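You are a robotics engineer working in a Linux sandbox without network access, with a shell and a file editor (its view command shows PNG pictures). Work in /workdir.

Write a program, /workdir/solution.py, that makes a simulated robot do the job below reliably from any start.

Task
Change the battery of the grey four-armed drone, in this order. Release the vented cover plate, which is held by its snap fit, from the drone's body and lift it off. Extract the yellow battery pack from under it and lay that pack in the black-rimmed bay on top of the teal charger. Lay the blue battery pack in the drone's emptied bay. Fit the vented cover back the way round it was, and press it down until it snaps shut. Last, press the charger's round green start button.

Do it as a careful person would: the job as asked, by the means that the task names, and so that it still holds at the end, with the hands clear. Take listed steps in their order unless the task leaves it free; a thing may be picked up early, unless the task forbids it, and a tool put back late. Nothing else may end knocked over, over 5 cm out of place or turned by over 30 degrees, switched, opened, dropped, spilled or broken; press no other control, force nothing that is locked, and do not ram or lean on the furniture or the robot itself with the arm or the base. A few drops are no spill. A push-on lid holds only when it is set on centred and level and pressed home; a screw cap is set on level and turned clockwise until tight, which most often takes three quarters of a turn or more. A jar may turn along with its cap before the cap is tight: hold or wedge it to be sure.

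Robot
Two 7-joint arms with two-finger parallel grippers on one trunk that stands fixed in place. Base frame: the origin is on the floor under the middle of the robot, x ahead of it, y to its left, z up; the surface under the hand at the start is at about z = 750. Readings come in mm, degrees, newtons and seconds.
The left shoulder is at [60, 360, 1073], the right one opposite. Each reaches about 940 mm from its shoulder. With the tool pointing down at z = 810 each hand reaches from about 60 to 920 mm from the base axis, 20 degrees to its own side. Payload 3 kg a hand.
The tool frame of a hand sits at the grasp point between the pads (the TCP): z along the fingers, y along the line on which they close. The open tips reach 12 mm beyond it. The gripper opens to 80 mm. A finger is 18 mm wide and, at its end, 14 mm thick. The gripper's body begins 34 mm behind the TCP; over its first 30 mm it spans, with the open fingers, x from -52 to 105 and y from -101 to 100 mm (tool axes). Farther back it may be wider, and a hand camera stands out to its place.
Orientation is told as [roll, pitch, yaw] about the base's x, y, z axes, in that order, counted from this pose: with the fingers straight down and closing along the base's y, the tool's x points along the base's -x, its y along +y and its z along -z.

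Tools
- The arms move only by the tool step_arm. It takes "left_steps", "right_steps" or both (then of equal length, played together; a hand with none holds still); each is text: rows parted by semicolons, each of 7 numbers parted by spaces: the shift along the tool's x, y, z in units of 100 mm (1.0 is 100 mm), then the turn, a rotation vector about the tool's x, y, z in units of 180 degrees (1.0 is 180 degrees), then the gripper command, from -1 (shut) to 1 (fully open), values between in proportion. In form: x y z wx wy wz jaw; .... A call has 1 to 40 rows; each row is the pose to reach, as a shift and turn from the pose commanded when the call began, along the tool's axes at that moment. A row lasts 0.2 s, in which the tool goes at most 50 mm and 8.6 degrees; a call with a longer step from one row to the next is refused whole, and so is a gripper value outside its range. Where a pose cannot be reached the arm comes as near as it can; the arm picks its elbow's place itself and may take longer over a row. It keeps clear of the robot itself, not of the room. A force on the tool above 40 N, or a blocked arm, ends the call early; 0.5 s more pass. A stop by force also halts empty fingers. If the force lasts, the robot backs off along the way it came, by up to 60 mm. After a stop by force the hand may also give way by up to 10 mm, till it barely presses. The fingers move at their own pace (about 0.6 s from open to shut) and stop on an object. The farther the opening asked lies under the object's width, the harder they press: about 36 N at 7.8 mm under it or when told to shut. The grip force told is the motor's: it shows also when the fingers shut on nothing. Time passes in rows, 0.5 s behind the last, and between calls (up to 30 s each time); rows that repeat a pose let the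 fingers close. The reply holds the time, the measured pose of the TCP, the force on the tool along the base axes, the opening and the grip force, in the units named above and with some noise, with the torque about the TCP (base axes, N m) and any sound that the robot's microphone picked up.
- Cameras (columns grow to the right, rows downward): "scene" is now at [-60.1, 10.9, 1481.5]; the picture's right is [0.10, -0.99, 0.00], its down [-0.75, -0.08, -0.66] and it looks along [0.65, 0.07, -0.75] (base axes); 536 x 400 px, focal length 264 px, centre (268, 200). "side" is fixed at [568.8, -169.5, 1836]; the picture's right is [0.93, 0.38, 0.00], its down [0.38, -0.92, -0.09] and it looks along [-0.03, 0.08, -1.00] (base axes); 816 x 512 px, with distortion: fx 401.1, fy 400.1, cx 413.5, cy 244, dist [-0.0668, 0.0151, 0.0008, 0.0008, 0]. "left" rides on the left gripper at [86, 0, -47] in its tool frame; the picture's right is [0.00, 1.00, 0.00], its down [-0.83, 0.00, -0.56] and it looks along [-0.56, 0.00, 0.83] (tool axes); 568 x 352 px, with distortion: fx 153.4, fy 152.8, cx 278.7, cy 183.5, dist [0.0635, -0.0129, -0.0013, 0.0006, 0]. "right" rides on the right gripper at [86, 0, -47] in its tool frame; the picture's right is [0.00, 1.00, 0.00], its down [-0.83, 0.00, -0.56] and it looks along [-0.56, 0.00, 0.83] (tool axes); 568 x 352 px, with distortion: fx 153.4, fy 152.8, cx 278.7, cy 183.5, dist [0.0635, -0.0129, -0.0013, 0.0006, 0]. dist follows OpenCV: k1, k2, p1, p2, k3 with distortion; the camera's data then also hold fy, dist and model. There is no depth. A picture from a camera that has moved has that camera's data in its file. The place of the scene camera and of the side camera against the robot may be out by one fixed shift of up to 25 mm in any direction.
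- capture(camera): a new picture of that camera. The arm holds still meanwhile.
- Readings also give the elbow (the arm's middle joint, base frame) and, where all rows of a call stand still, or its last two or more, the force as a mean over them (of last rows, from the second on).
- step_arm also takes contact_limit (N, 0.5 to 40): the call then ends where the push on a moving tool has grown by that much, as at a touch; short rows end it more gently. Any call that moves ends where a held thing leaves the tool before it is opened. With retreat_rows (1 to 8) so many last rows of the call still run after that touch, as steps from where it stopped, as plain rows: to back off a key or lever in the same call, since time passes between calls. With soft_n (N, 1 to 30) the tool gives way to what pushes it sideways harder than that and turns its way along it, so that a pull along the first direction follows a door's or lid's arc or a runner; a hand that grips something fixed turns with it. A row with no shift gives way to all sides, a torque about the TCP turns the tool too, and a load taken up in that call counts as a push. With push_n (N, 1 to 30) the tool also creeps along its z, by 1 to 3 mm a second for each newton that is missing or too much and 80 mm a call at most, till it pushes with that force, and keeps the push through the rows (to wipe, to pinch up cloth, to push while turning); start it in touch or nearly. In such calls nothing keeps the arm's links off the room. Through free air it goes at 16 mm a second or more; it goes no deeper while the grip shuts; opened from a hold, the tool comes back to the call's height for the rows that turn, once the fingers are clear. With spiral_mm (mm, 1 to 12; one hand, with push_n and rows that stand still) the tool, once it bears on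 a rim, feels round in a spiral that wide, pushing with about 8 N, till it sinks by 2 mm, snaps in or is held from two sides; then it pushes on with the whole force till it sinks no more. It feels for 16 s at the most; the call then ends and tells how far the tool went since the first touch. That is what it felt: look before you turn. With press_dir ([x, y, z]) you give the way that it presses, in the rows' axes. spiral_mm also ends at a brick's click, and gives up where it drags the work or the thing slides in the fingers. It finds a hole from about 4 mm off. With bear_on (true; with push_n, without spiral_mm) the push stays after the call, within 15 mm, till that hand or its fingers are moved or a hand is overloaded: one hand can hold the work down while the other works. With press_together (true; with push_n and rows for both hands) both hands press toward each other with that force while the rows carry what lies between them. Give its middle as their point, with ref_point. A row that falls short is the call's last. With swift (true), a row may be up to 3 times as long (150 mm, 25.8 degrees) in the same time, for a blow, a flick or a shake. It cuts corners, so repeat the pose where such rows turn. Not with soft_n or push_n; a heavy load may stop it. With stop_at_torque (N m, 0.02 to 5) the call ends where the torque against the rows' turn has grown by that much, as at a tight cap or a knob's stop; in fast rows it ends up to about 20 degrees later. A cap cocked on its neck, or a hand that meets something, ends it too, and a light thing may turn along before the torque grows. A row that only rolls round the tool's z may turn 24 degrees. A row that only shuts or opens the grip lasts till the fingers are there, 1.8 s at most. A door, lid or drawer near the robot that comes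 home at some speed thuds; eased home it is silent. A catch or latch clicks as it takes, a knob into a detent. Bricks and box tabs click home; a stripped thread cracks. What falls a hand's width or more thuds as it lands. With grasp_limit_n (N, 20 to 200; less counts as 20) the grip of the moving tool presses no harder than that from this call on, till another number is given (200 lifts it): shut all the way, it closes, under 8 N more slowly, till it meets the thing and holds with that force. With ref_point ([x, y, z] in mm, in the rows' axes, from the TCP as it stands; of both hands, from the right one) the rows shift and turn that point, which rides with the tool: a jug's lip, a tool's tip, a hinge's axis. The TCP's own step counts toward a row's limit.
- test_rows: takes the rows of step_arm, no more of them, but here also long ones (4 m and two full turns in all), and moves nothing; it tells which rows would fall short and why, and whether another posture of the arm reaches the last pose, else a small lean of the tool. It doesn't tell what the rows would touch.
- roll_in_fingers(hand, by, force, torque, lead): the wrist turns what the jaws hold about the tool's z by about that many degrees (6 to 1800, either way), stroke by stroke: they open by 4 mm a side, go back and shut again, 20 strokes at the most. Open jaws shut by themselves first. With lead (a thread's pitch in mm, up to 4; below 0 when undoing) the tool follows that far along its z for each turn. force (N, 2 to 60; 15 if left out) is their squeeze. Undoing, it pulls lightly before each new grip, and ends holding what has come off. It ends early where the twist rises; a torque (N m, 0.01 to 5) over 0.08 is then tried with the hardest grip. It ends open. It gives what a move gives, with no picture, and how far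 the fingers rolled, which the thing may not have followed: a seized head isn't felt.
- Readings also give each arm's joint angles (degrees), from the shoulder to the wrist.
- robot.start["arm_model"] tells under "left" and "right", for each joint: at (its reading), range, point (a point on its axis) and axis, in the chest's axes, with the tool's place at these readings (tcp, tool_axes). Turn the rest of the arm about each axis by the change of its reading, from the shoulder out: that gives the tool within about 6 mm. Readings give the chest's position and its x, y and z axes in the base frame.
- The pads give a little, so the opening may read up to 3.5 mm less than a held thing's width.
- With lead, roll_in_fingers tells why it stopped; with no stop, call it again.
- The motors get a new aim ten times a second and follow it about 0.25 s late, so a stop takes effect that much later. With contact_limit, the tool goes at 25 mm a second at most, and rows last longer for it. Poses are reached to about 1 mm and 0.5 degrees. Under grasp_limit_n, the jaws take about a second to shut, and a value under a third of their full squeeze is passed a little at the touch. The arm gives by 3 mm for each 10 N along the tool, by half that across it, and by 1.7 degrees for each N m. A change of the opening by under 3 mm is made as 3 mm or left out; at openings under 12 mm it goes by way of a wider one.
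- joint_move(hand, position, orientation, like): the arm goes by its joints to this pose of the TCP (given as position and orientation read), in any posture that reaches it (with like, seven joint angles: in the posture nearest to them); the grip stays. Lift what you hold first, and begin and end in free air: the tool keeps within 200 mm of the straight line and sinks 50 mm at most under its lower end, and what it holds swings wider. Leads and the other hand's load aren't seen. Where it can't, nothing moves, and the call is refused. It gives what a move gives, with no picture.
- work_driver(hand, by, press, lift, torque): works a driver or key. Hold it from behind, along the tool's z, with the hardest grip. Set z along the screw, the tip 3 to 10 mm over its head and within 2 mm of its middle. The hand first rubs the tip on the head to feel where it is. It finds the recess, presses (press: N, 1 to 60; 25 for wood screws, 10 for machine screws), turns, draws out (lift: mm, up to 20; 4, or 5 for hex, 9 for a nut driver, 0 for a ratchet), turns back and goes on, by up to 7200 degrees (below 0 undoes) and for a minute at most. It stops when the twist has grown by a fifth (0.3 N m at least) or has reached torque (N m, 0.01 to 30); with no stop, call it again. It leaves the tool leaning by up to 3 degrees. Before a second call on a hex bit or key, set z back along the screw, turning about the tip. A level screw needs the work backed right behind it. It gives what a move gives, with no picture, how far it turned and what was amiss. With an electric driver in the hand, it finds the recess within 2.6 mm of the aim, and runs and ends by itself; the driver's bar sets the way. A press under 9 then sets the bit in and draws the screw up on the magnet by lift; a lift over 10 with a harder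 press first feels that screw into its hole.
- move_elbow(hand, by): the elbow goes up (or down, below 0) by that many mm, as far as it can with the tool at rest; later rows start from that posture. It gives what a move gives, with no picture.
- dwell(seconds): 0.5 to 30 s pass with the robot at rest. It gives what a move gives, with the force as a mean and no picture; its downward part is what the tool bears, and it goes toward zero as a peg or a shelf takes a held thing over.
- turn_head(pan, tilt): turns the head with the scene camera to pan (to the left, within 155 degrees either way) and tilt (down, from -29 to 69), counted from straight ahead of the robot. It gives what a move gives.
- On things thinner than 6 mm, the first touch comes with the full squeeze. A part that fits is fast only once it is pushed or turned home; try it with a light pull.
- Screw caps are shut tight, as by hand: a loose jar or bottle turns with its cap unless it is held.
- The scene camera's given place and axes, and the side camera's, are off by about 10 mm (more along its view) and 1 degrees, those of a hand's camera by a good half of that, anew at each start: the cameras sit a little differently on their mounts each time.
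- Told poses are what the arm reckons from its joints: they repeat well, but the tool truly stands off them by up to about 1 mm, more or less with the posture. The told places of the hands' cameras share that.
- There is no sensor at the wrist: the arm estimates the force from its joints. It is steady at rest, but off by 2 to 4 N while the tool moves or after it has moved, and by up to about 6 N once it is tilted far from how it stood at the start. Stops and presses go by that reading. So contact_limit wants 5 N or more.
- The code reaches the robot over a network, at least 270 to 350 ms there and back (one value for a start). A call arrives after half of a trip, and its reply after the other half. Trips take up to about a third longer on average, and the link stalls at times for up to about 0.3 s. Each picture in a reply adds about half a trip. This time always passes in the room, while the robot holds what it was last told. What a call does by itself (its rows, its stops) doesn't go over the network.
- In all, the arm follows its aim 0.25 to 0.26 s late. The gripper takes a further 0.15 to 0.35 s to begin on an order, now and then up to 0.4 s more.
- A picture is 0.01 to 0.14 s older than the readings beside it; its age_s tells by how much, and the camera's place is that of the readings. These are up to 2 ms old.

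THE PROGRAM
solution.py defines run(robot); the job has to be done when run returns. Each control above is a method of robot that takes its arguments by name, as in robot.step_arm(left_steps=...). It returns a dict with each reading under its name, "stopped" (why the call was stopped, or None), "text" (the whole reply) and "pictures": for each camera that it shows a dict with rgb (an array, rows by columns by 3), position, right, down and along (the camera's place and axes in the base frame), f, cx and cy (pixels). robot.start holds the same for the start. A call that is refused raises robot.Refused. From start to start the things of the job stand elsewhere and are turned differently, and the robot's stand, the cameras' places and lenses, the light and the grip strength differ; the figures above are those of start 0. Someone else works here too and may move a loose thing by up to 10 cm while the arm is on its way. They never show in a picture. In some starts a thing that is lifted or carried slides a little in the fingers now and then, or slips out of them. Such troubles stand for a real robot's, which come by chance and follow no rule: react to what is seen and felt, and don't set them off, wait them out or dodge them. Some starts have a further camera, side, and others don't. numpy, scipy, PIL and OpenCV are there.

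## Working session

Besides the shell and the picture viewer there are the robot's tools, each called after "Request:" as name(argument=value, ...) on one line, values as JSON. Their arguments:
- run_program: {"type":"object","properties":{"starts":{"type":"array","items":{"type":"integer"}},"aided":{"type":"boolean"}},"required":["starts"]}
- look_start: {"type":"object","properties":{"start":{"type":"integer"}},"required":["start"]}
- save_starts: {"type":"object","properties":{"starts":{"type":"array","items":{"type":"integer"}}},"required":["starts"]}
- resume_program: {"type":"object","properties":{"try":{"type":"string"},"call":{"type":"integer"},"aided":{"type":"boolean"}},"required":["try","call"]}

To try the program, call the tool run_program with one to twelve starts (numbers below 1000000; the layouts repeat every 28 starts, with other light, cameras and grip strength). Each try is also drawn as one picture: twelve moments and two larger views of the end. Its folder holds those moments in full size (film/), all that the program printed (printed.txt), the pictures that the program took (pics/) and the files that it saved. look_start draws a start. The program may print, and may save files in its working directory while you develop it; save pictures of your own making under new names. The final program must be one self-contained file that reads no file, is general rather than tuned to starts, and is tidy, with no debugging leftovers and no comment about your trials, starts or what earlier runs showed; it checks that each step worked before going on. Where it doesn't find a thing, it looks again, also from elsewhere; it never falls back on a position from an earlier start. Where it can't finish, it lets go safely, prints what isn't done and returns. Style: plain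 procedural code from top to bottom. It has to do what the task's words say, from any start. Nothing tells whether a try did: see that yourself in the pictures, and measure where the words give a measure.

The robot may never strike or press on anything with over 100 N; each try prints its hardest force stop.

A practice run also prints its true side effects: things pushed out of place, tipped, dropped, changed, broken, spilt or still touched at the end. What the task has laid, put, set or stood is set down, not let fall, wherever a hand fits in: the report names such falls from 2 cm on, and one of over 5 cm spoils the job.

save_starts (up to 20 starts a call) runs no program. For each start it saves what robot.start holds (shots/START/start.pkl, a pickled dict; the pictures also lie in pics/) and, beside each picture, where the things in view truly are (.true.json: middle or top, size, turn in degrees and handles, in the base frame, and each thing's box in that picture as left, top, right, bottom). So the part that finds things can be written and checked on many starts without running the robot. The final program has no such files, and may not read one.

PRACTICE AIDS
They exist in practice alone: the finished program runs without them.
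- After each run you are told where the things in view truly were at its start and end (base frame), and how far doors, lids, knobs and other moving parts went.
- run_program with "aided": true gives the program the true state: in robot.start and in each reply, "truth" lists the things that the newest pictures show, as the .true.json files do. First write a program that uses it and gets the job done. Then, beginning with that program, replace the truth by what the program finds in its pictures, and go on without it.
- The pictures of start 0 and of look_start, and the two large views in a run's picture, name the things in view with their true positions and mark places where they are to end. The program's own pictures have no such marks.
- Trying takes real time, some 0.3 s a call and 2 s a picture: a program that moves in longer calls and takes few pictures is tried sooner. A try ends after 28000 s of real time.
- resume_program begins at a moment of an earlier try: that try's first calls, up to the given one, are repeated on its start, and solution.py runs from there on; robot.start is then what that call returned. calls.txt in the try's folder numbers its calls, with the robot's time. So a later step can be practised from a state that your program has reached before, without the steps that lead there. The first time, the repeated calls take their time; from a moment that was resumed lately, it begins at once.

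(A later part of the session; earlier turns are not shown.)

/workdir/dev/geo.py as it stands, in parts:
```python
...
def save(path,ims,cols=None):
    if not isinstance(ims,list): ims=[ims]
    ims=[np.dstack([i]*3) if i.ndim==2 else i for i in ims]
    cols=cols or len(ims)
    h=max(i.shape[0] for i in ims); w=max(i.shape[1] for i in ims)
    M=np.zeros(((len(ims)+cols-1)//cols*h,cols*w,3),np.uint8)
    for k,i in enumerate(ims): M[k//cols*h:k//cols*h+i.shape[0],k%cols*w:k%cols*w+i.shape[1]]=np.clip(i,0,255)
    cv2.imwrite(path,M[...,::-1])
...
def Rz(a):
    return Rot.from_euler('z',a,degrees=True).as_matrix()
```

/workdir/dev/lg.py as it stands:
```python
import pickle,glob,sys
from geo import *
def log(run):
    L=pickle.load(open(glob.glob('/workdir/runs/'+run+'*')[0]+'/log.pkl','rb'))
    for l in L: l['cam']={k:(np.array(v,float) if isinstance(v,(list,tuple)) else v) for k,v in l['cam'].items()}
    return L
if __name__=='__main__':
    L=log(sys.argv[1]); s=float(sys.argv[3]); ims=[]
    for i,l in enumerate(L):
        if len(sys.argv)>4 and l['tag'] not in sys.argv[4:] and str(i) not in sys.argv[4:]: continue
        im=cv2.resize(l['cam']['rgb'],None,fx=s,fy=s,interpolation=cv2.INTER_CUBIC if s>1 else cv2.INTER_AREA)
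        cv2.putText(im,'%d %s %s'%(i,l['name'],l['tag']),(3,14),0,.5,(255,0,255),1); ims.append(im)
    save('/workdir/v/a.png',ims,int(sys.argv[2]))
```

Request:
run_program(starts=[0,3,4,5,6,7], aided=true)

```text
start 0: the program ran to its end; ended at 196 s after 120 calls; force stops 1, the hardest at 41 N; side effects: drone frame was pushed out of place; picture: runs/016_start0/film.png
truly, at the start (base frame, mm): drone frame middle [415.0, 187.0, 780.0], turned -90.0 degrees; yellow battery pack middle [415.0, 169.0, 790.0], turned -90.0 degrees; charger bay top [862.0, -344.0, 780.0], turned -90.0 degrees; blue battery pack middle [359.0, -134.0, 760.0], turned 113.0 degrees; drone battery bay top [415.0, 169.0, 753.0], turned -102.0 degrees; charger start button middle [796.0, -420.0, 782.0], slid to -0.0 (shut 0.0, open 2.0); vented cover middle [419.0, 170.0, 796.0], turned -90.0 degrees; space key middle [615.0, 167.0, 755.0], slid to -0.0 (shut 0.0, open 1.0); left alt key middle [612.0, 236.0, 755.0], slid to -0.0 (shut 0.0, open 1.0); letter v key middle [632.0, 196.0, 756.0], slid to -0.0 (shut 0.0, open 1.0); letter b key middle [632.0, 177.0, 756.0], slid to -0.0 (shut 0.0, open 1.0); letter c key middle [631.0, 214.0, 756.0], slid to -0.0 (shut 0.0, open 1.0); letter n key middle [633.0, 159.0, 756.0], slid to -0.0 (shut 0.0, open 1.0); letter x key middle [630.0, 233.0, 756.0], slid to -0.0 (shut 0.0, open 1.0); function key middle [611.0, 262.0, 755.0], slid to -0.0 (shut 0.0, open 1.0); letter m key middle [634.0, 140.0, 756.0], slid to -0.0 (shut 0.0, open 1.0)
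truly, at the end (base frame, mm): drone frame middle [379.0, 253.0, 780.0], turned -76.0 degrees; yellow battery pack middle [862.0, -343.0, 790.0], turned -89.0 degrees; charger bay top [862.0, -344.0, 780.0], turned -90.0 degrees; blue battery pack middle [382.0, 237.0, 763.0], turned -87.0 degrees; drone battery bay top [383.0, 236.0, 753.0], turned -88.0 degrees; charger start button middle [796.0, -420.0, 782.0], slid to -0.0 (shut 0.0, open 2.0); vented cover middle [433.0, 238.0, 794.0], turned -103.0 degrees; brushless motor middle [548.0, -332.0, 762.0], turned -70.0 degrees; brushless motor middle [562.0, -381.0, 762.0], turned -25.0 degrees; brushless motor middle [599.0, -334.0, 762.0], turned 60.0 degrees; brushless motor middle [581.0, -426.0, 762.0], turned -170.0 degrees; function key middle [611.0, 262.0, 755.0], slid to -0.0 (shut 0.0, open 1.0); left control key middle [610.0, 287.0, 755.0], slid to -0.0 (shut 0.0, open 1.0); left alt key middle [612.0, 236.0, 755.0], slid to -0.0 (shut 0.0, open 1.0); orange propeller middle [555.0, -475.0, 753.0], turned -62.0 degrees; pipe key middle [629.0, 269.0, 756.0], slid to -0.0 (shut 0.0, open 1.0)
truly, parts that move: charger start button slides from 0 (shut) to 2 (open) mm: -0 at the start, -0 to 1.6 on the way, -0 at the end; space key slides from 0 (shut) to 1 (open) mm: -0 at the start, -0 to -0 on the way, -0 at the end; left alt key slides from 0 (shut) to 1 (open) mm: -0 at the start, -0 to -0 on the way, -0 at the end; letter v key slides from 0 (shut) to 1 (open) mm: -0 at the start, -0 to -0 on the way, -0 at the end; letter b key slides from 0 (shut) to 1 (open) mm: -0 at the start, -0 to -0 on the way, -0 at the end; letter c key slides from 0 (shut) to 1 (open) mm: -0 at the start, -0 to -0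 on the way, -0 at the end; letter n key slides from 0 (shut) to 1 (open) mm: -0 at the start, -0 to -0 on the way, -0 at the end; letter x key slides from 0 (shut) to 1 (open) mm: -0 at the start, -0 to -0 on the way, -0 at the end
pop None 69.8 tilt 4 flip True set None press None button click, click
[]

start 3: the program crashed; ended at 117 s after 73 calls; force stops 0; side effects: drone frame/cap is still touched; picture: runs/016_start3/film.png
truly, at the start (base frame, mm): drone frame middle [365.0, 187.0, 780.0], turned -90.0 degrees; yellow battery pack middle [365.0, 169.0, 790.0], turned -90.0 degrees; charger bay top [812.0, -344.0, 780.0], turned -90.0 degrees; blue battery pack middle [232.0, -300.0, 760.0], turned 2.0 degrees; drone battery bay top [365.0, 169.0, 753.0], turned -102.0 degrees; charger start button middle [746.0, -420.0, 782.0], slid to -0.0 (shut 0.0, open 2.0); right alt key middle [567.0, 98.0, 755.0], slid to -0.0 (shut 0.0, open 1.0); comma key middle [584.0, 122.0, 756.0], slid to -0.0 (shut 0.0, open 1.0); dot key middle [585.0, 104.0, 756.0], slid to -0.0 (shut 0.0, open 1.0); letter m key middle [584.0, 140.0, 756.0], slid to -0.0 (shut 0.0, open 1.0); menu key middle [568.0, 73.0, 755.0], slid to -0.0 (shut 0.0, open 1.0); space key middle [565.0, 167.0, 755.0], slid to -0.0 (shut 0.0, open 1.0); slash key middle [586.0, 85.0, 756.0], slid to -0.0 (shut 0.0, open 1.0); letter n key middle [583.0, 159.0, 756.0], slid to -0.0 (shut 0.0, open 1.0); letter l key middle [603.0, 113.0, 757.0], slid to -0.0 (shut 0.0, open 1.0); letter k key middle [602.0, 132.0, 757.0], slid to -0.0 (shut 0.0, open 1.0)
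truly, at the end (base frame, mm): drone frame middle [362.0, 187.0, 780.0], turned -89.0 degrees; yellow battery pack middle [812.0, -343.0, 790.0], turned -90.0 degrees; charger bay top [812.0, -344.0, 780.0], turned -90.0 degrees; blue battery pack middle [232.0, -300.0, 760.0], turned 2.0 degrees; drone battery bay top [363.0, 169.0, 753.0], turned -101.0 degrees; charger start button middle [746.0, -420.0, 782.0], slid to -0.0 (shut 0.0, open 2.0); vented cover middle [415.0, 411.0, 828.0], turned -91.0 degrees; spare drone shell middle [422.0, 489.0, 765.0], turned -90.0 degrees; red printed clip middle [430.0, 485.0, 763.0], turned -90.0 degrees; grey printed clip middle [414.0, 503.0, 762.0], turned -90.0 degrees; printed socket block middle [398.0, 515.0, 767.0], turned -90.0 degrees; nylon belt pouch middle [526.0, 435.0, 766.0], turned -56.0 degrees; small screwdriver middle [366.0, 526.0, 754.0], turned -103.0 degrees; pouch flap middle [568.0, 372.0, 769.0], turned to -0.0 degrees (shut 93.0, open 0.0); plastic spatula middle [278.0, 522.0, 761.0], turned 91.0 degrees; left control key middle [560.0, 287.0, 755.0], slid to -0.0 (shut 0.0, open 1.0)
truly, parts that move: charger start button slides from 0 (shut) to 2 (open) mm: -0 at the start, -0 to -0 on the way, -0 at the end; right alt key slides from 0 (shut) to 1 (open) mm: -0 at the start, -0 to -0 on the way, -0 at the end; comma key slides from 0 (shut) to 1 (open) mm: -0 at the start, -0 to -0 on the way, -0 at the end; dot key slides from 0 (shut) to 1 (open) mm: -0 at the start, -0 to -0 on the way, -0 at the end; letter m key slides from 0 (shut) to 1 (open) mm: -0 at the start, -0 to -0 on the way, -0 at the end; menu key slides from 0 (shut) to 1 (open) mm: -0 at the start, -0 to -0 on the way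, -0 at the end; space key slides from 0 (shut) to 1 (open) mm: -0 at the start, -0 to -0 on the way, -0 at the end; slash key slides from 0 (shut) to 1 (open) mm: -0 at the start, -0 to -0 on the way, -0 at the end
pop None 70.0 tilt 3 [w aside 68.4 ] []
Traceback (most recent call last):
  File "solution.py", line 193, in run
    try: job(robot)
         ~~~^^^^^^^
  File "solution.py", line 162, in job
    travel('right',raised(B,60)); look('right','blue')
    ~~~~~~^^^^^^^^^^^^^^^^^^^^^^
  File "solution.py", line 101, in travel
    r=state["reading"] = state["robot"].joint_move(hand=hand, position=goal[:3, 3].tolist(), orientation=angles.tolist(), like=like)
                         ~~~~~~~~~~~~~~~~~~~~~~~~~^^^^^^^^^^^^^^^^^^^^^^^^^^^^^^^^^^^^^^^^^^^^^^^^^^^^^^^^^^^^^^^^^^^^^^^^^^^^^^^^^^
Refused: it found no way there; nothing moved

start 4: the program ran to its end; ended at 205 s after 118 calls; force stops 0; side effects: none; picture: runs/016_start4/film.png
truly, at the start (base frame, mm): drone frame middle [415.0, 137.0, 780.0], turned -90.0 degrees; yellow battery pack middle [415.0, 119.0, 790.0], turned -90.0 degrees; charger bay top [862.0, -394.0, 780.0], turned -90.0 degrees; blue battery pack middle [286.0, -154.0, 760.0], turned 27.0 degrees; drone battery bay top [415.0, 119.0, 753.0], turned -102.0 degrees; charger start button middle [796.0, -470.0, 782.0], slid to -0.0 (shut 0.0, open 2.0); vented cover middle [419.0, 120.0, 796.0], turned -90.0 degrees; left alt key middle [612.0, 186.0, 755.0], slid to -0.0 (shut 0.0, open 1.0); space key middle [615.0, 117.0, 755.0], slid to -0.0 (shut 0.0, open 1.0); letter c key middle [631.0, 164.0, 756.0], slid to -0.0 (shut 0.0, open 1.0); letter v key middle [632.0, 146.0, 756.0], slid to -0.0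 (shut 0.0, open 1.0); letter x key middle [630.0, 183.0, 756.0], slid to -0.0 (shut 0.0, open 1.0); function key middle [611.0, 212.0, 755.0], slid to -0.0 (shut 0.0, open 1.0); letter b key middle [632.0, 127.0, 756.0], slid to -0.0 (shut 0.0, open 1.0); letter z key middle [629.0, 201.0, 756.0], slid to -0.0 (shut 0.0, open 1.0); letter n key middle [633.0, 109.0, 756.0], slid to -0.0 (shut 0.0, open 1.0)
truly, at the end (base frame, mm): drone frame middle [413.0, 135.0, 780.0], turned -88.0 degrees; yellow battery pack middle [862.0, -394.0, 790.0], turned -90.0 degrees; charger bay top [862.0, -394.0, 780.0], turned -90.0 degrees; blue battery pack middle [414.0, 118.0, 763.0], turned -100.0 degrees; drone battery bay top [414.0, 117.0, 753.0], turned -100.0 degrees; charger start button middle [796.0, -470.0, 782.0], slid to -0.0 (shut 0.0, open 2.0); brushless motor middle [548.0, -382.0, 762.0], turned -70.0 degrees; brushless motor middle [562.0, -431.0, 762.0], turned -25.0 degrees; brushless motor middle [599.0, -384.0, 762.0], turned 60.0 degrees; brushless motor middle [581.0, -476.0, 762.0], turned -170.0 degrees; printed socket block middle [448.0, 465.0, 767.0], turned -90.0 degrees; red printed clip middle [480.0, 435.0, 763.0], turned -90.0 degrees; spare drone shell middle [472.0, 439.0, 765.0], turned -90.0 degrees; orange propeller middle [555.0, -525.0, 753.0], turned -62.0 degrees; small screwdriver middle [416.0, 476.0, 754.0], turned -103.0 degrees; plastic spatula middle [328.0, 472.0, 761.0], turned 91.0 degrees
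truly, parts that move: charger start button slides from 0 (shut) to 2 (open) mm: -0 at the start, -0 to 1.6 on the way, -0 at the end; left alt key slides from 0 (shut) to 1 (open) mm: -0 at the start, -0 to -0 on the way, -0 at the end; space key slides from 0 (shut) to 1 (open) mm: -0 at the start, -0 to -0 on the way, -0 at the end; letter c key slides from 0 (shut) to 1 (open) mm: -0 at the start, -0 to -0 on the way, -0 at the end; letter v key slides from 0 (shut) to 1 (open) mm: -0 at the start, -0 to -0 on the way, -0 at the end; letter x key slides from 0 (shut) to 1 (open) mm: -0 at the start, -0 to -0 on the way, -0 at the end; function key slides from 0 (shut) to 1 (open) mm: -0 at the start, -0 to -0 on the way, -0 at the end; letter b key slides from 0 (shut) to 1 (open) mm: -0 at the start, -0 to -0 on the way, -0 at the end
pop None 69.9 tilt 0 flip False set None press snap button click, click
['JM [285.7, -153.9, 831']

start 5: the program ran to its end; ended at 202 s after 122 calls; force stops 0; side effects: none; picture: runs/016_start5/film.png
truly, at the start (base frame, mm): drone frame middle [365.0, 187.0, 780.0], turned -90.0 degrees; yellow battery pack middle [365.0, 169.0, 790.0], turned -90.0 degrees; charger bay top [812.0, -344.0, 780.0], turned -90.0 degrees; blue battery pack middle [437.0, -207.0, 760.0], turned 23.0 degrees; drone battery bay top [365.0, 169.0, 753.0], turned -102.0 degrees; charger start button middle [746.0, -420.0, 782.0], slid to -0.0 (shut 0.0, open 2.0); vented cover middle [369.0, 170.0, 796.0], turned -90.0 degrees; menu key middle [568.0, 73.0, 755.0], slid to -0.0 (shut 0.0, open 1.0); right alt key middle [567.0, 98.0, 755.0], slid to -0.0 (shut 0.0, open 1.0); right control key middle [569.0,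 48.0, 755.0], slid to -0.0 (shut 0.0, open 1.0); slash key middle [586.0, 85.0, 756.0], slid to -0.0 (shut 0.0, open 1.0); dot key middle [585.0, 104.0, 756.0], slid to -0.0 (shut 0.0, open 1.0); right shift key middle [587.0, 55.0, 756.0], slid to -0.0 (shut 0.0, open 1.0); left arrow key middle [570.0, 18.0, 755.0], slid to -0.0 (shut 0.0, open 1.0); comma key middle [584.0, 122.0, 756.0], slid to -0.0 (shut 0.0, open 1.0); down arrow key middle [571.0, 0.0, 755.0], slid to -0.0 (shut 0.0, open 1.0)
truly, at the end (base frame, mm): drone frame middle [363.0, 186.0, 780.0], turned -88.0 degrees; yellow battery pack middle [813.0, -346.0, 790.0], turned -90.0 degrees; charger bay top [812.0, -344.0, 780.0], turned -90.0 degrees; blue battery pack middle [364.0, 170.0, 763.0], turned -101.0 degrees; drone battery bay top [364.0, 169.0, 753.0], turned -101.0 degrees; charger start button middle [746.0, -420.0, 782.0], slid to -0.0 (shut 0.0, open 2.0); brushless motor middle [498.0, -332.0, 762.0], turned -70.0 degrees; brushless motor middle [549.0, -334.0, 762.0], turned 60.0 degrees; brushless motor middle [512.0, -381.0, 762.0], turned -25.0 degrees; brushless motor middle [531.0, -426.0, 762.0], turned -170.0 degrees; steel parts dish middle [638.0, -400.0, 771.0], turned -90.0 degrees; insulating tape middle [632.0, -225.0, 759.0], turned -90.0 degrees; red printed clip middle [430.0, 485.0, 763.0], turned -90.0 degrees; spare drone shell middle [422.0, 489.0, 765.0], turned -90.0 degrees; grey printed clip middle [414.0, 503.0, 762.0], turned -90.0 degrees; printed socket block middle [398.0, 515.0, 767.0], turned -90.0 degrees
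truly, parts that move: charger start button slides from 0 (shut) to 2 (open) mm: -0 at the start, -0 to 1.5 on the way, -0 at the end; menu key slides from 0 (shut) to 1 (open) mm: -0 at the start, -0 to -0 on the way, -0 at the end; right alt key slides from 0 (shut) to 1 (open) mm: -0 at the start, -0 to -0 on the way, -0 at the end; right control key slides from 0 (shut) to 1 (open) mm: -0 at the start, -0 to -0 on the way, -0 at the end; slash key slides from 0 (shut) to 1 (open) mm: -0 at the start, -0 to -0 on the way, -0 at the end; dot key slides from 0 (shut) to 1 (open) mm: -0 at the start, -0 to -0 on the way, -0 at the end; right shift key slides from 0 (shut) to 1 (open) mm: -0 at the start, -0 to -0 on the way, -0 at the end; left arrow key slides from 0 (shut) to 1 (open) mm: -0 at the start, -0 to -0 on the way, -0 at the end
pop None 70.0 tilt 4 flip False set None press None button click, click
['JM [437.5, -206.6, 831']

start 6: the program ran to its end; ended at 199 s after 119 calls; force stops 0; side effects: none; picture: runs/016_start6/film.png
truly, at the start (base frame, mm): drone frame middle [365.0, 187.0, 780.0], turned -90.0 degrees; yellow battery pack middle [365.0, 169.0, 790.0], turned -90.0 degrees; charger bay top [812.0, -344.0, 780.0], turned -90.0 degrees; blue battery pack middle [235.0, -135.0, 760.0], turned -147.0 degrees; drone battery bay top [365.0, 169.0, 753.0], turned -102.0 degrees; charger start button middle [746.0, -420.0, 782.0], slid to -0.0 (shut 0.0, open 2.0); desktop computer middle [823.0, 87.0, 1091.0], turned -88.0 degrees; computer power button middle [785.0, 21.0, 897.0], slid to -0.0 (shut 0.0, open 2.0); comma key middle [584.0, 122.0, 756.0], slid to -0.0 (shut 0.0, open 1.0); dot key middle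 [585.0, 104.0, 756.0], slid to -0.0 (shut 0.0, open 1.0); letter m key middle [584.0, 140.0, 756.0], slid to -0.0 (shut 0.0, open 1.0); right alt key middle [567.0, 98.0, 755.0], slid to -0.0 (shut 0.0, open 1.0); letter l key middle [603.0, 113.0, 757.0], slid to -0.0 (shut 0.0, open 1.0); letter k key middle [602.0, 132.0, 757.0], slid to -0.0 (shut 0.0, open 1.0); slash key middle [586.0, 85.0, 756.0], slid to -0.0 (shut 0.0, open 1.0); semicolon key middle [603.0, 95.0, 757.0], slid to -0.0 (shut 0.0, open 1.0)
truly, at the end (base frame, mm): drone frame middle [362.0, 185.0, 780.0], turned -89.0 degrees; yellow battery pack middle [812.0, -345.0, 790.0], turned -90.0 degrees; charger bay top [812.0, -344.0, 780.0], turned -90.0 degrees; blue battery pack middle [363.0, 167.0, 763.0], turned -102.0 degrees; charger start button middle [746.0, -420.0, 782.0], slid to -0.0 (shut 0.0, open 2.0); brushless motor middle [498.0, -332.0, 762.0], turned -70.0 degrees; brushless motor middle [549.0, -334.0, 762.0], turned 60.0 degrees; brushless motor middle [512.0, -381.0, 762.0], turned -25.0 degrees; brushless motor middle [531.0, -426.0, 762.0], turned -170.0 degrees; steel parts dish middle [638.0, -400.0, 771.0], turned -90.0 degrees; insulating tape middle [632.0, -225.0, 759.0], turned -90.0 degrees; red printed clip middle [430.0, 485.0, 763.0], turned -90.0 degrees; spare drone shell middle [422.0, 489.0, 765.0], turned -90.0 degrees; printed socket block middle [398.0, 515.0, 767.0], turned -90.0 degrees; orange propeller middle [505.0, -475.0, 753.0], turned -62.0 degrees; nylon belt pouch middle [526.0, 435.0, 766.0], turned -56.0 degrees
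truly, parts that move: charger start button slides from 0 (shut) to 2 (open) mm: -0 at the start, -0 to 1.4 on the way, -0 at the end; computer power button slides from 0 (shut) to 2 (open) mm: -0 at the start, -0 to -0 on the way, -0 at the end; comma key slides from 0 (shut) to 1 (open) mm: -0 at the start, -0 to -0 on the way, -0 at the end; dot key slides from 0 (shut) to 1 (open) mm: -0 at the start, -0 to -0 on the way, -0 at the end; letter m key slides from 0 (shut) to 1 (open) mm: -0 at the start, -0 to -0 on the way, -0 at the end; right alt key slides from 0 (shut) to 1 (open) mm: -0 at the start, -0 to -0 on the way, -0 at the end; letter l key slides from 0 (shut) to 1 (open) mm: -0 at the start, -0 to -0 on the way, -0 at the end; letter k key slides from 0 (shut) to 1 (open) mm: -0 at the start, -0 to -0 on the way, -0 at the end
pop None 70.2 tilt 4 flip False set None press snap button click
[]

start 7: the program ran to its end; ended at 95 s after 57 calls; force stops 0; side effects: drone frame/cap is still touched; picture: runs/016_start7/film.png
truly, at the start (base frame, mm): drone frame middle [365.0, 187.0, 780.0], turned -90.0 degrees; yellow battery pack middle [365.0, 169.0, 790.0], turned -90.0 degrees; charger bay top [812.0, -344.0, 780.0], turned -90.0 degrees; blue battery pack middle [251.0, -72.0, 760.0], turned 21.0 degrees; drone battery bay top [365.0, 169.0, 753.0], turned -102.0 degrees; charger start button middle [746.0, -420.0, 782.0], slid to -0.0 (shut 0.0, open 2.0); brushless motor middle [549.0, -334.0, 762.0], turned 60.0 degrees; brushless motor middle [498.0, -332.0, 762.0], turned -70.0 degrees; brushless motor middle [512.0, -381.0, 762.0], turned -25.0 degrees; insulating tape middle [632.0, -225.0, 759.0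], turned -90.0 degrees; space key middle [565.0, 167.0, 755.0], slid to -0.0 (shut 0.0, open 1.0); letter b key middle [582.0, 177.0, 756.0], slid to -0.0 (shut 0.0, open 1.0); letter n key middle [583.0, 159.0, 756.0], slid to -0.0 (shut 0.0, open 1.0); brushless motor middle [531.0, -426.0, 762.0], turned -170.0 degrees; letter v key middle [582.0, 196.0, 756.0], slid to -0.0 (shut 0.0, open 1.0); letter m key middle [584.0, 141.0, 756.0], slid to -0.0 (shut 0.0, open 1.0)
truly, at the end (base frame, mm): drone frame middle [361.0, 187.0, 780.0], turned -89.0 degrees; yellow battery pack middle [447.0, -276.0, 760.0], turned -91.0 degrees; charger bay top [812.0, -344.0, 780.0], turned -90.0 degrees; blue battery pack middle [251.0, -72.0, 760.0], turned 21.0 degrees; drone battery bay top [362.0, 169.0, 753.0], turned -101.0 degrees; charger start button middle [746.0, -420.0, 782.0], slid to -0.0 (shut 0.0, open 2.0); vented cover middle [413.0, 411.0, 831.0], turned -90.0 degrees; brushless motor middle [498.0, -332.0, 762.0], turned -70.0 degrees; brushless motor middle [512.0, -381.0, 762.0], turned -25.0 degrees; spare drone shell middle [421.0, 490.0, 765.0], turned -90.0 degrees; brushless motor middle [549.0, -334.0, 762.0], turned 60.0 degrees; nylon belt pouch middle [526.0, 436.0, 766.0], turned -56.0 degrees; brushless motor middle [531.0, -426.0, 762.0], turned -170.0 degrees; small screwdriver middle [365.0, 526.0, 754.0], turned -103.0 degrees; pouch flap middle [568.0, 372.0, 769.0], turned to -0.0 degrees (shut 93.0, open 0.0); plastic spatula middle [278.0, 522.0, 761.0], turned 91.0 degrees
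truly, parts that move: charger start button slides from 0 (shut) to 2 (open) mm: -0 at the start, -0 to -0 on the way, -0 at the end; space key slides from 0 (shut) to 1 (open) mm: -0 at the start, -0 to -0 on the way, -0 at the end; letter b key slides from 0 (shut) to 1 (open) mm: -0 at the start, -0 to -0 on the way, -0 at the end; letter n key slides from 0 (shut) to 1 (open) mm: -0 at the start, -0 to -0 on the way, -0 at the end; letter v key slides from 0 (shut) to 1 (open) mm: -0 at the start, -0 to -0 on the way, -0 at the end; letter m key slides from 0 (shut) to 1 (open) mm: -0 at the start, -0 to -0 on the way, -0 at the end; left alt key slides from 0 (shut) to 1 (open) mm: -0 at the start, -0 to -0 on the way, -0 at the end; right alt key slides from 0 (shut) to 1 (open) mm: -0 at the start, -0 to -0 on the way, -0 at the end
pop None 69.9 tilt 4 [w ycarry 0.0 ] SLIP ycarry {'yellow battery pack': ([447.0, -276.0, 760.0], -91.0, 0), 'blue battery pack': ([251.0, -72.0, 760.0], 21.0, 0), 'vented cover': ([413.0, 411.0, 831.0], -90.0, 1)}
[]
```

```bash
cd /workdir; for s in 0 5; do echo == $s; grep -n "heard\|stopped\|SHORT\|JM\|reach" runs/016_start$s/notes.txt | cut -c1-330; done; python3 - <<'E'
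import sys; sys.path.insert(0,'dev')
from lg import log
for s in (0,5):
  for l in log('016_start%d'%s):
    t=l['truth']; d=t.get('drone frame'); c=t.get('vented cover')
    if l['name']!='scene' and l['tag'] in('gripped','popped','parked','tub','tub full','over','set','pre'): print(s,l['tag'],d and (d['centre'],d['yaw'],d['tilt']),c and (c['centre'],c['yaw'],c['tilt'],c['foot_top_z']))
E
```

```text
== 0
18:48.0 left [408.9, 148.2, 793.5] [-0.1, 0.0, -100.4] F[-0.6, -1.2, 2.0] open 69.8 21 j[19.2, 14.7, 9.6, 153.2, -11.0, 12.6, -61.1] ['heard: pop']
42:104.4 right [862.4, -343.7, 801.3] [0.1, 0.1, 90.3] F[-0.5, 0.5, -0.8] open 25.2 36 j[-6.3, 78.2, 22.1, 33.5, -23.1, 70.9, -83.8] ["stopped in row 6 (right hand): the force on the tool changed by as much as was asked; the commanded pose now lies on the row's line, as far along as the tool got"]
59:144.6 right [413.3, 169.0, 792.4] [0.0, 0.0, -101.0] F[-0.5, 0.6, 1.1] open 25.2 36 j[8.7, 58.1, 53.6, 102.4, -59.2, 52.7, -169.2] ["stopped in row 7 (right hand): the force on the tool changed by as much as was asked; the commanded pose now lies on the row's line, as far along as the tool got"]
67:162.9 left [408.6, 149.1, 798.8] [0.1, -0.1, -99.1] F[-0.2, -2.8, 0.1] open 68.4 31 j[17.3, 13.7, 11.4, 153.6, -11.4, 13.2, -59.8] ["stopped in row 6 (left hand): the force on the tool changed by as much as was asked; the commanded pose now lies on the row's line, as far along as the tool got"]
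71:170.5 left [416.2, 158.1, 840.9] [2.4, -0.9, -101.7] F[1.5, -2.6, 7.7] open 23.8 35 j[13.1, 5.3, 15.5, 156.0, -4.5, 16.3, -68.9] ['stops so far: 1, the hardest at 41 N', 'stopped in row 1 (left hand): the force on the tool passed its limit at 41 N (the readings are from after the stop); the commanded pose is now the measured 
72:172.1 left [417.4, 158.0, 844.9] [2.6, -1.0, -101.4] F[1.2, -0.8, 4.7] open 21.1 27 j[12.7, 4.6, 15.9, 156.0, -3.8, 16.9, -69.3] ['stops so far: 1, the hardest at 41 N', "stopped in row 4 (left hand): the force on the tool changed by as much as was asked; the commanded pose now lies on the row's line, as far along as the tool
73:173.7 left [415.7, 266.7, 904.2] [-1.3, 0.8, -86.1] F[-0.8, -2.2, -0.7] open 0.0 28 j[6.1, -12.1, 9.4, 160.7, 3.1, 32.7, -73.5] ['stops so far: 1, the hardest at 41 N', 'stopped in row 5 (left hand): the held thing left the tool; the commanded pose is now the measured one']
80:191.5 right [796.5, -419.1, 795.7] [0.0, 0.4, -88.0] F[1.3, 1.4, 1.9] open 0.0 26 j[-19.6, 56.9, 20.6, 75.2, -21.6, 51.7, 93.7] ['heard: click, click', 'stops so far: 1, the hardest at 41 N', "stopped in row 12 (right hand): the force on the tool changed by as much as was asked; the commanded pose now lies on the row's line, 
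== 5
18:50.1 left [358.5, 148.3, 793.9] [-0.2, 0.0, -100.5] F[1.5, 2.1, 1.0] open 70.0 17 j[34.4, 10.7, 0.8, 160.7, -0.4, 8.8, -64.9] ['heard: pop']
42:106.4 right [812.4, -344.3, 808.2] [0.1, 0.1, 90.1] F[0.3, -2.6, -0.6] open 24.8 40 j[-16.6, 60.1, 26.7, 69.7, -28.0, 56.6, -76.3] ["stopped in row 6 (right hand): the force on the tool changed by as much as was asked; the commanded pose now lies on the row's line, as far along as the tool got"]
47:JM [437.5, -206.6, 831.8] [10.9, 7.0, 10.3, 154.8, -3.8, 18.2, -178.2]
59:147.6 right [363.4, 169.2, 792.3] [-0.1, -0.4, 78.9] F[-0.9, -1.1, 0.6] open 25.2 40 j[58.2, 35.3, 2.0, 113.2, -2.2, 31.1, -17.3] ["stopped in row 7 (right hand): the force on the tool changed by as much as was asked; the commanded pose now lies on the row's line, as far along as the tool got"]
67:164.2 left [358.2, 148.3, 799.2] [0.0, -0.1, -99.4] F[-0.4, 0.6, -0.5] open 68.9 38 j[31.7, 9.4, 3.0, 161.2, -2.2, 9.4, -62.6] ["stopped in row 6 (left hand): the force on the tool changed by as much as was asked; the commanded pose now lies on the row's line, as far along as the tool got"]
74:176.6 left [364.5, 169.2, 816.1] [0.0, -0.2, -100.9] F[-0.7, -0.2, 1.6] open 0.0 20 j[28.7, 5.0, 3.2, 162.9, -0.3, 12.2, -68.7] ["stopped in row 8 (left hand): the force on the tool changed by as much as was asked; the commanded pose now lies on the row's line, as far along as the tool got"]
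82:197.2 right [746.7, -420.1, 795.1] [0.0, 0.2, -87.9] F[-0.6, -0.9, 3.2] open 0.0 30 j[3.3, 46.4, -9.6, 92.3, 10.6, 42.2, 76.7] ['heard: click, click', "stopped in row 12 (right hand): the force on the tool changed by as much as was asked; the commanded pose now lies on the row's line, as far along as the tool got"]
0 pre ([415.0, 187.0, 780.0], -90.0, 0) ([419.0, 170.0, 796.0], -90.0, 0, [787.0, 804.0])
0 gripped ([415.0, 187.0, 780.0], -90.0, 0) ([419.0, 170.0, 796.0], -90.0, 0, [787.0, 804.0])
0 popped ([414.0, 186.0, 790.0], -89.0, 4) ([419.0, 171.0, 816.0], -90.0, 1, [807.0, 826.0])
0 parked ([412.0, 187.0, 780.0], -89.0, 0) ([464.0, 411.0, 830.0], -90.0, 1, [821.0, 840.0])
0 tub ([412.0, 187.0, 780.0], -89.0, 0) ([464.0, 411.0, 830.0], -90.0, 1, [821.0, 840.0])
0 tub full ([413.0, 187.0, 780.0], -89.0, 0) ([464.0, 411.0, 830.0], -90.0, 1, [821.0, 839.0])
0 over ([413.0, 187.0, 780.0], -89.0, 0) ([420.0, 177.0, 809.0], -90.0, 1, [800.0, 819.0])
0 set ([413.0, 187.0, 780.0], -89.0, 0) ([412.0, 176.0, 809.0], -93.0, 34, [768.0, 850.0])
5 pre ([365.0, 187.0, 780.0], -90.0, 0) ([369.0, 170.0, 796.0], -90.0, 0, [787.0, 804.0])
5 gripped ([365.0, 187.0, 780.0], -90.0, 0) ([369.0, 170.0, 796.0], -90.0, 0, [787.0, 804.0])
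5 popped ([364.0, 185.0, 789.0], -89.0, 4) ([369.0, 170.0, 816.0], -90.0, 1, [807.0, 825.0])
5 parked ([363.0, 187.0, 780.0], -88.0, 0) ([413.0, 411.0, 830.0], -90.0, 1, [821.0, 840.0])
5 tub ([363.0, 187.0, 780.0], -88.0, 0) ([413.0, 411.0, 830.0], -90.0, 1, [821.0, 840.0])
5 tub full ([363.0, 186.0, 780.0], -88.0, 0) ([413.0, 411.0, 830.0], -90.0, 1, [821.0, 840.0])
5 over ([363.0, 186.0, 780.0], -88.0, 0) ([369.0, 170.0, 810.0], -89.0, 1, [800.0, 819.0])
5 set ([363.0, 186.0, 780.0], -88.0, 0) ([380.0, 169.0, 795.0], -90.0, 1, [786.0, 804.0])
```

```bash
cd /workdir; sed -n '64,74p' runs/016_start5/notes.txt | cut -c1-130; sed -n '66,70p' runs/016_start0/notes.txt | cut -c1-130; cd dev; python3 - <<'E'
from lg import *
ims=[]
for s in (0,5,4):
    for l in log('016_start%d'%s):
        if l['tag'] in ('popped','over','set'): ims.append(l['cam']['rgb'][:,40:540])
save('/workdir/v/a.png',ims,3)
E
```

```text
159.3 left [358.2, 148.6, 808.1] [-0.3, -0.4, -99.1] F[1.3, 0.8, 2.3] open 68.9 37 j[31.2, 7.3, 3.8, 161.4, 0.0, 11.4, -64.1] []
160.4 left [358.3, 148.6, 808.2] [0.0, 0.2, -99.5] F[1.3, 0.4, 1.5] open 68.9 37 j[32.3, 7.3, 2.5, 161.5, -2.7, 11.3, -62.2] []
161.4 left [358.2, 147.6, 807.5] [0.0, 0.2, -99.6] F[0.6, 0.6, 0.7] open 68.9 37 j[32.4, 7.6, 2.5, 161.3, -2.8, 11.1, -62.0] []
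164.2 left [358.2, 148.3, 799.2] [0.0, -0.1, -99.4] F[-0.4, 0.6, -0.5] open 68.9 38 j[31.7, 9.4, 3.0, 161.2, -2.2, 9.4, -62.6] ["s
166.0 left [358.3, 148.4, 799.2] [0.0, -0.1, -99.4] F[-0.5, 0.7, -0.5] open 80.1 0 j[31.7, 9.4, 3.0, 161.1, -2.2, 9.4, -62.6] []
167.5 left [357.2, 148.2, 831.4] [0.0, -0.2, -99.4] F[1.1, -1.1, -0.6] open 80.1 0 j[30.9, 2.0, 4.5, 162.3, 0.0, 15.6, -64.0] []
170.7 left [357.1, 148.1, 831.4] [0.0, -0.1, -99.5] F[1.0, -0.9, -0.7] open 0.0 20 j[30.9, 2.0, 4.5, 162.3, -0.1, 15.6, -64.0] []
172.0 left [364.1, 169.3, 824.2] [-0.1, 0.1, -100.7] F[-2.1, -1.3, 2.6] open 0.0 20 j[28.9, 3.0, 3.0, 163.1, -0.7, 14.0, -68.1] []
173.1 left [364.2, 169.3, 824.2] [-0.1, 0.1, -101.2] F[-2.1, -1.2, 2.2] open 0.0 20 j[28.9, 3.0, 3.0, 163.1, -0.8, 14.0, -68.5] []
174.1 left [364.3, 168.4, 824.4] [-0.1, 0.1, -101.2] F[-2.1, -1.2, 1.9] open 0.0 20 j[29.0, 3.1, 3.1, 163.0, -0.9, 14.1, -68.3] []
176.6 left [364.5, 169.2, 816.1] [0.0, -0.2, -100.9] F[-0.7, -0.2, 1.6] open 0.0 20 j[28.7, 5.0, 3.2, 162.9, -0.3, 12.2, -68.7] ["
160.3 left [408.1, 148.4, 807.7] [0.1, -0.2, -99.2] F[-1.0, -1.5, -3.1] open 68.4 32 j[16.6, 11.9, 12.5, 154.0, -9.9, 14.4, -60.8]
162.9 left [408.6, 149.1, 798.8] [0.1, -0.1, -99.1] F[-0.2, -2.8, 0.1] open 68.4 31 j[17.3, 13.7, 11.4, 153.6, -11.4, 13.2, -59.8]
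164.9 left [408.5, 149.1, 798.8] [0.0, -0.1, -99.2] F[-0.3, -3.1, 0.0] open 79.9 0 j[17.3, 13.7, 11.4, 153.6, -11.4, 13.2, -59.8] 
166.4 left [406.9, 147.2, 831.4] [0.0, 0.3, -99.2] F[-0.4, -2.5, -4.3] open 79.9 0 j[15.4, 7.2, 14.9, 154.6, -6.6, 18.7, -62.8] []
169.1 left [409.8, 147.5, 836.3] [0.7, 0.1, -98.8] F[-1.2, -1.7, 7.0] open 27.8 34 j[15.3, 6.4, 14.9, 154.7, -6.3, 18.6, -62.8] []
```

View /workdir/v/a.png

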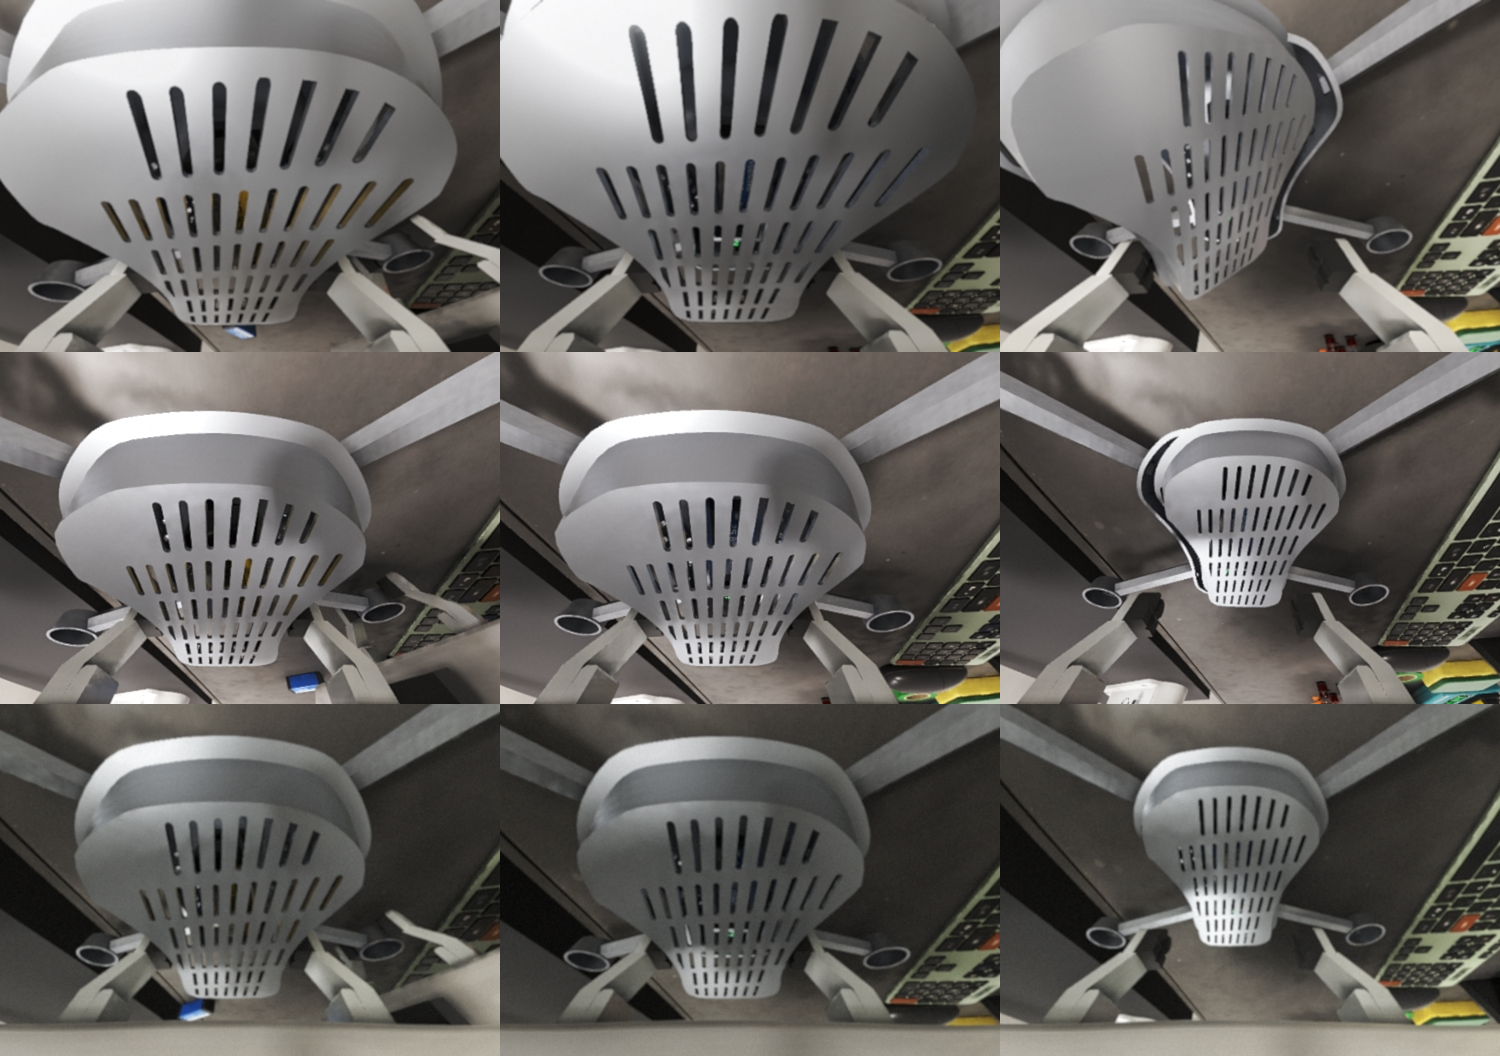

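```bash
cd /workdir/dev; python3 - <<'E'
from lg import *
ims=[]
for run in ('013_start2','013_start3','016_start0','016_start3','016_start4','016_start5','016_start6','016_start7'):
    out=[]
    for l in log(run):
        if l['tag'] in ('yellow held','tub empty','charger near','blue held','tub blue','tub near','gripped','parked','over'):
            n='vented cover' if l['name']=='left' else 'yellow battery pack' if l['tag'] in('yellow held','tub empty','charger near') else 'blue battery pack'
            x=l['truth'].get(n); r=l['reading']; h=l['name']
            if x:
                d=Rz(-r[h+'_orientation'][2])@(np.array(x['centre'])-r[h+'_position'])
                out.append('%s %.0f,%.0f,%.0f/%d'%(n[0],*d,x['tilt']))
            if run in('016_start5','016_start3','016_start0') and l['tag'] in('yellow held','charger near','tub near'): ims.append(cv2.resize(l['cam']['rgb'][150:330,190:370],None,fx=2,fy=2,interpolation=cv2.INTER_CUBIC))
    print(run,' | '.join(out))
save('/workdir/v/a.png',ims,4)
E
```

```text
013_start2 v -31,6,-1/0 | v -30,7,-1/1 | y -1,0,-11/0 | y -1,-0,-10/1 | y 0,-0,-11/0 | b 0,-1,-15/0 | b 0,1,-15/0 | b -0,1,-15/0 | v -30,6,-1/1
013_start3 v -30,6,-2/0 | v -30,6,-3/1 | y -0,-0,-12/0 | y 0,1,-12/0 | y 1,-0,-15/1 | b -56,-54,-141/0 | b 461,-31,-86/0 | b 485,-30,-55/0
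016_start0 v -23,6,2/0 | v -24,7,2/1 | y 0,1,-10/0 | y -0,0,-11/0 | y 0,0,-10/0 | b 0,0,-12/0 | b 1,-0,-11/0 | b 0,0,-12/0 | v -30,7,1/1
016_start3 v -24,7,2/0 | v -25,6,1/1 | y -1,1,-12/0 | y 0,0,-12/0 | y 1,0,-14/0
016_start4 v -24,6,2/0 | v -24,6,2/0 | y -0,0,-11/0 | y -1,-1,-11/1 | y -1,-0,-11/0 | b 0,-0,-12/0 | b 1,-0,-12/0 | b 1,-1,-12/0 | v -24,6,1/1
016_start5 v -23,6,2/0 | v -24,6,2/1 | y -1,-0,-12/0 | y -1,-0,-11/0 | y -2,-0,-18/2 | b 0,0,-12/0 | b -1,-0,-13/0 | b 0,-1,-13/0 | v -24,7,2/1
016_start6 v -24,6,2/0 | v -24,6,2/1 | y 0,0,-10/0 | y -0,-1,-10/1 | y -0,0,-15/0 | b -0,-0,-12/0 | b -1,-0,-12/0 | b -1,-0,-11/0 | v -24,6,1/1
016_start7 v -25,5,3/0 | v -24,6,3/1 | y -0,-0,-11/0 | y 0,-1,-11/0
```

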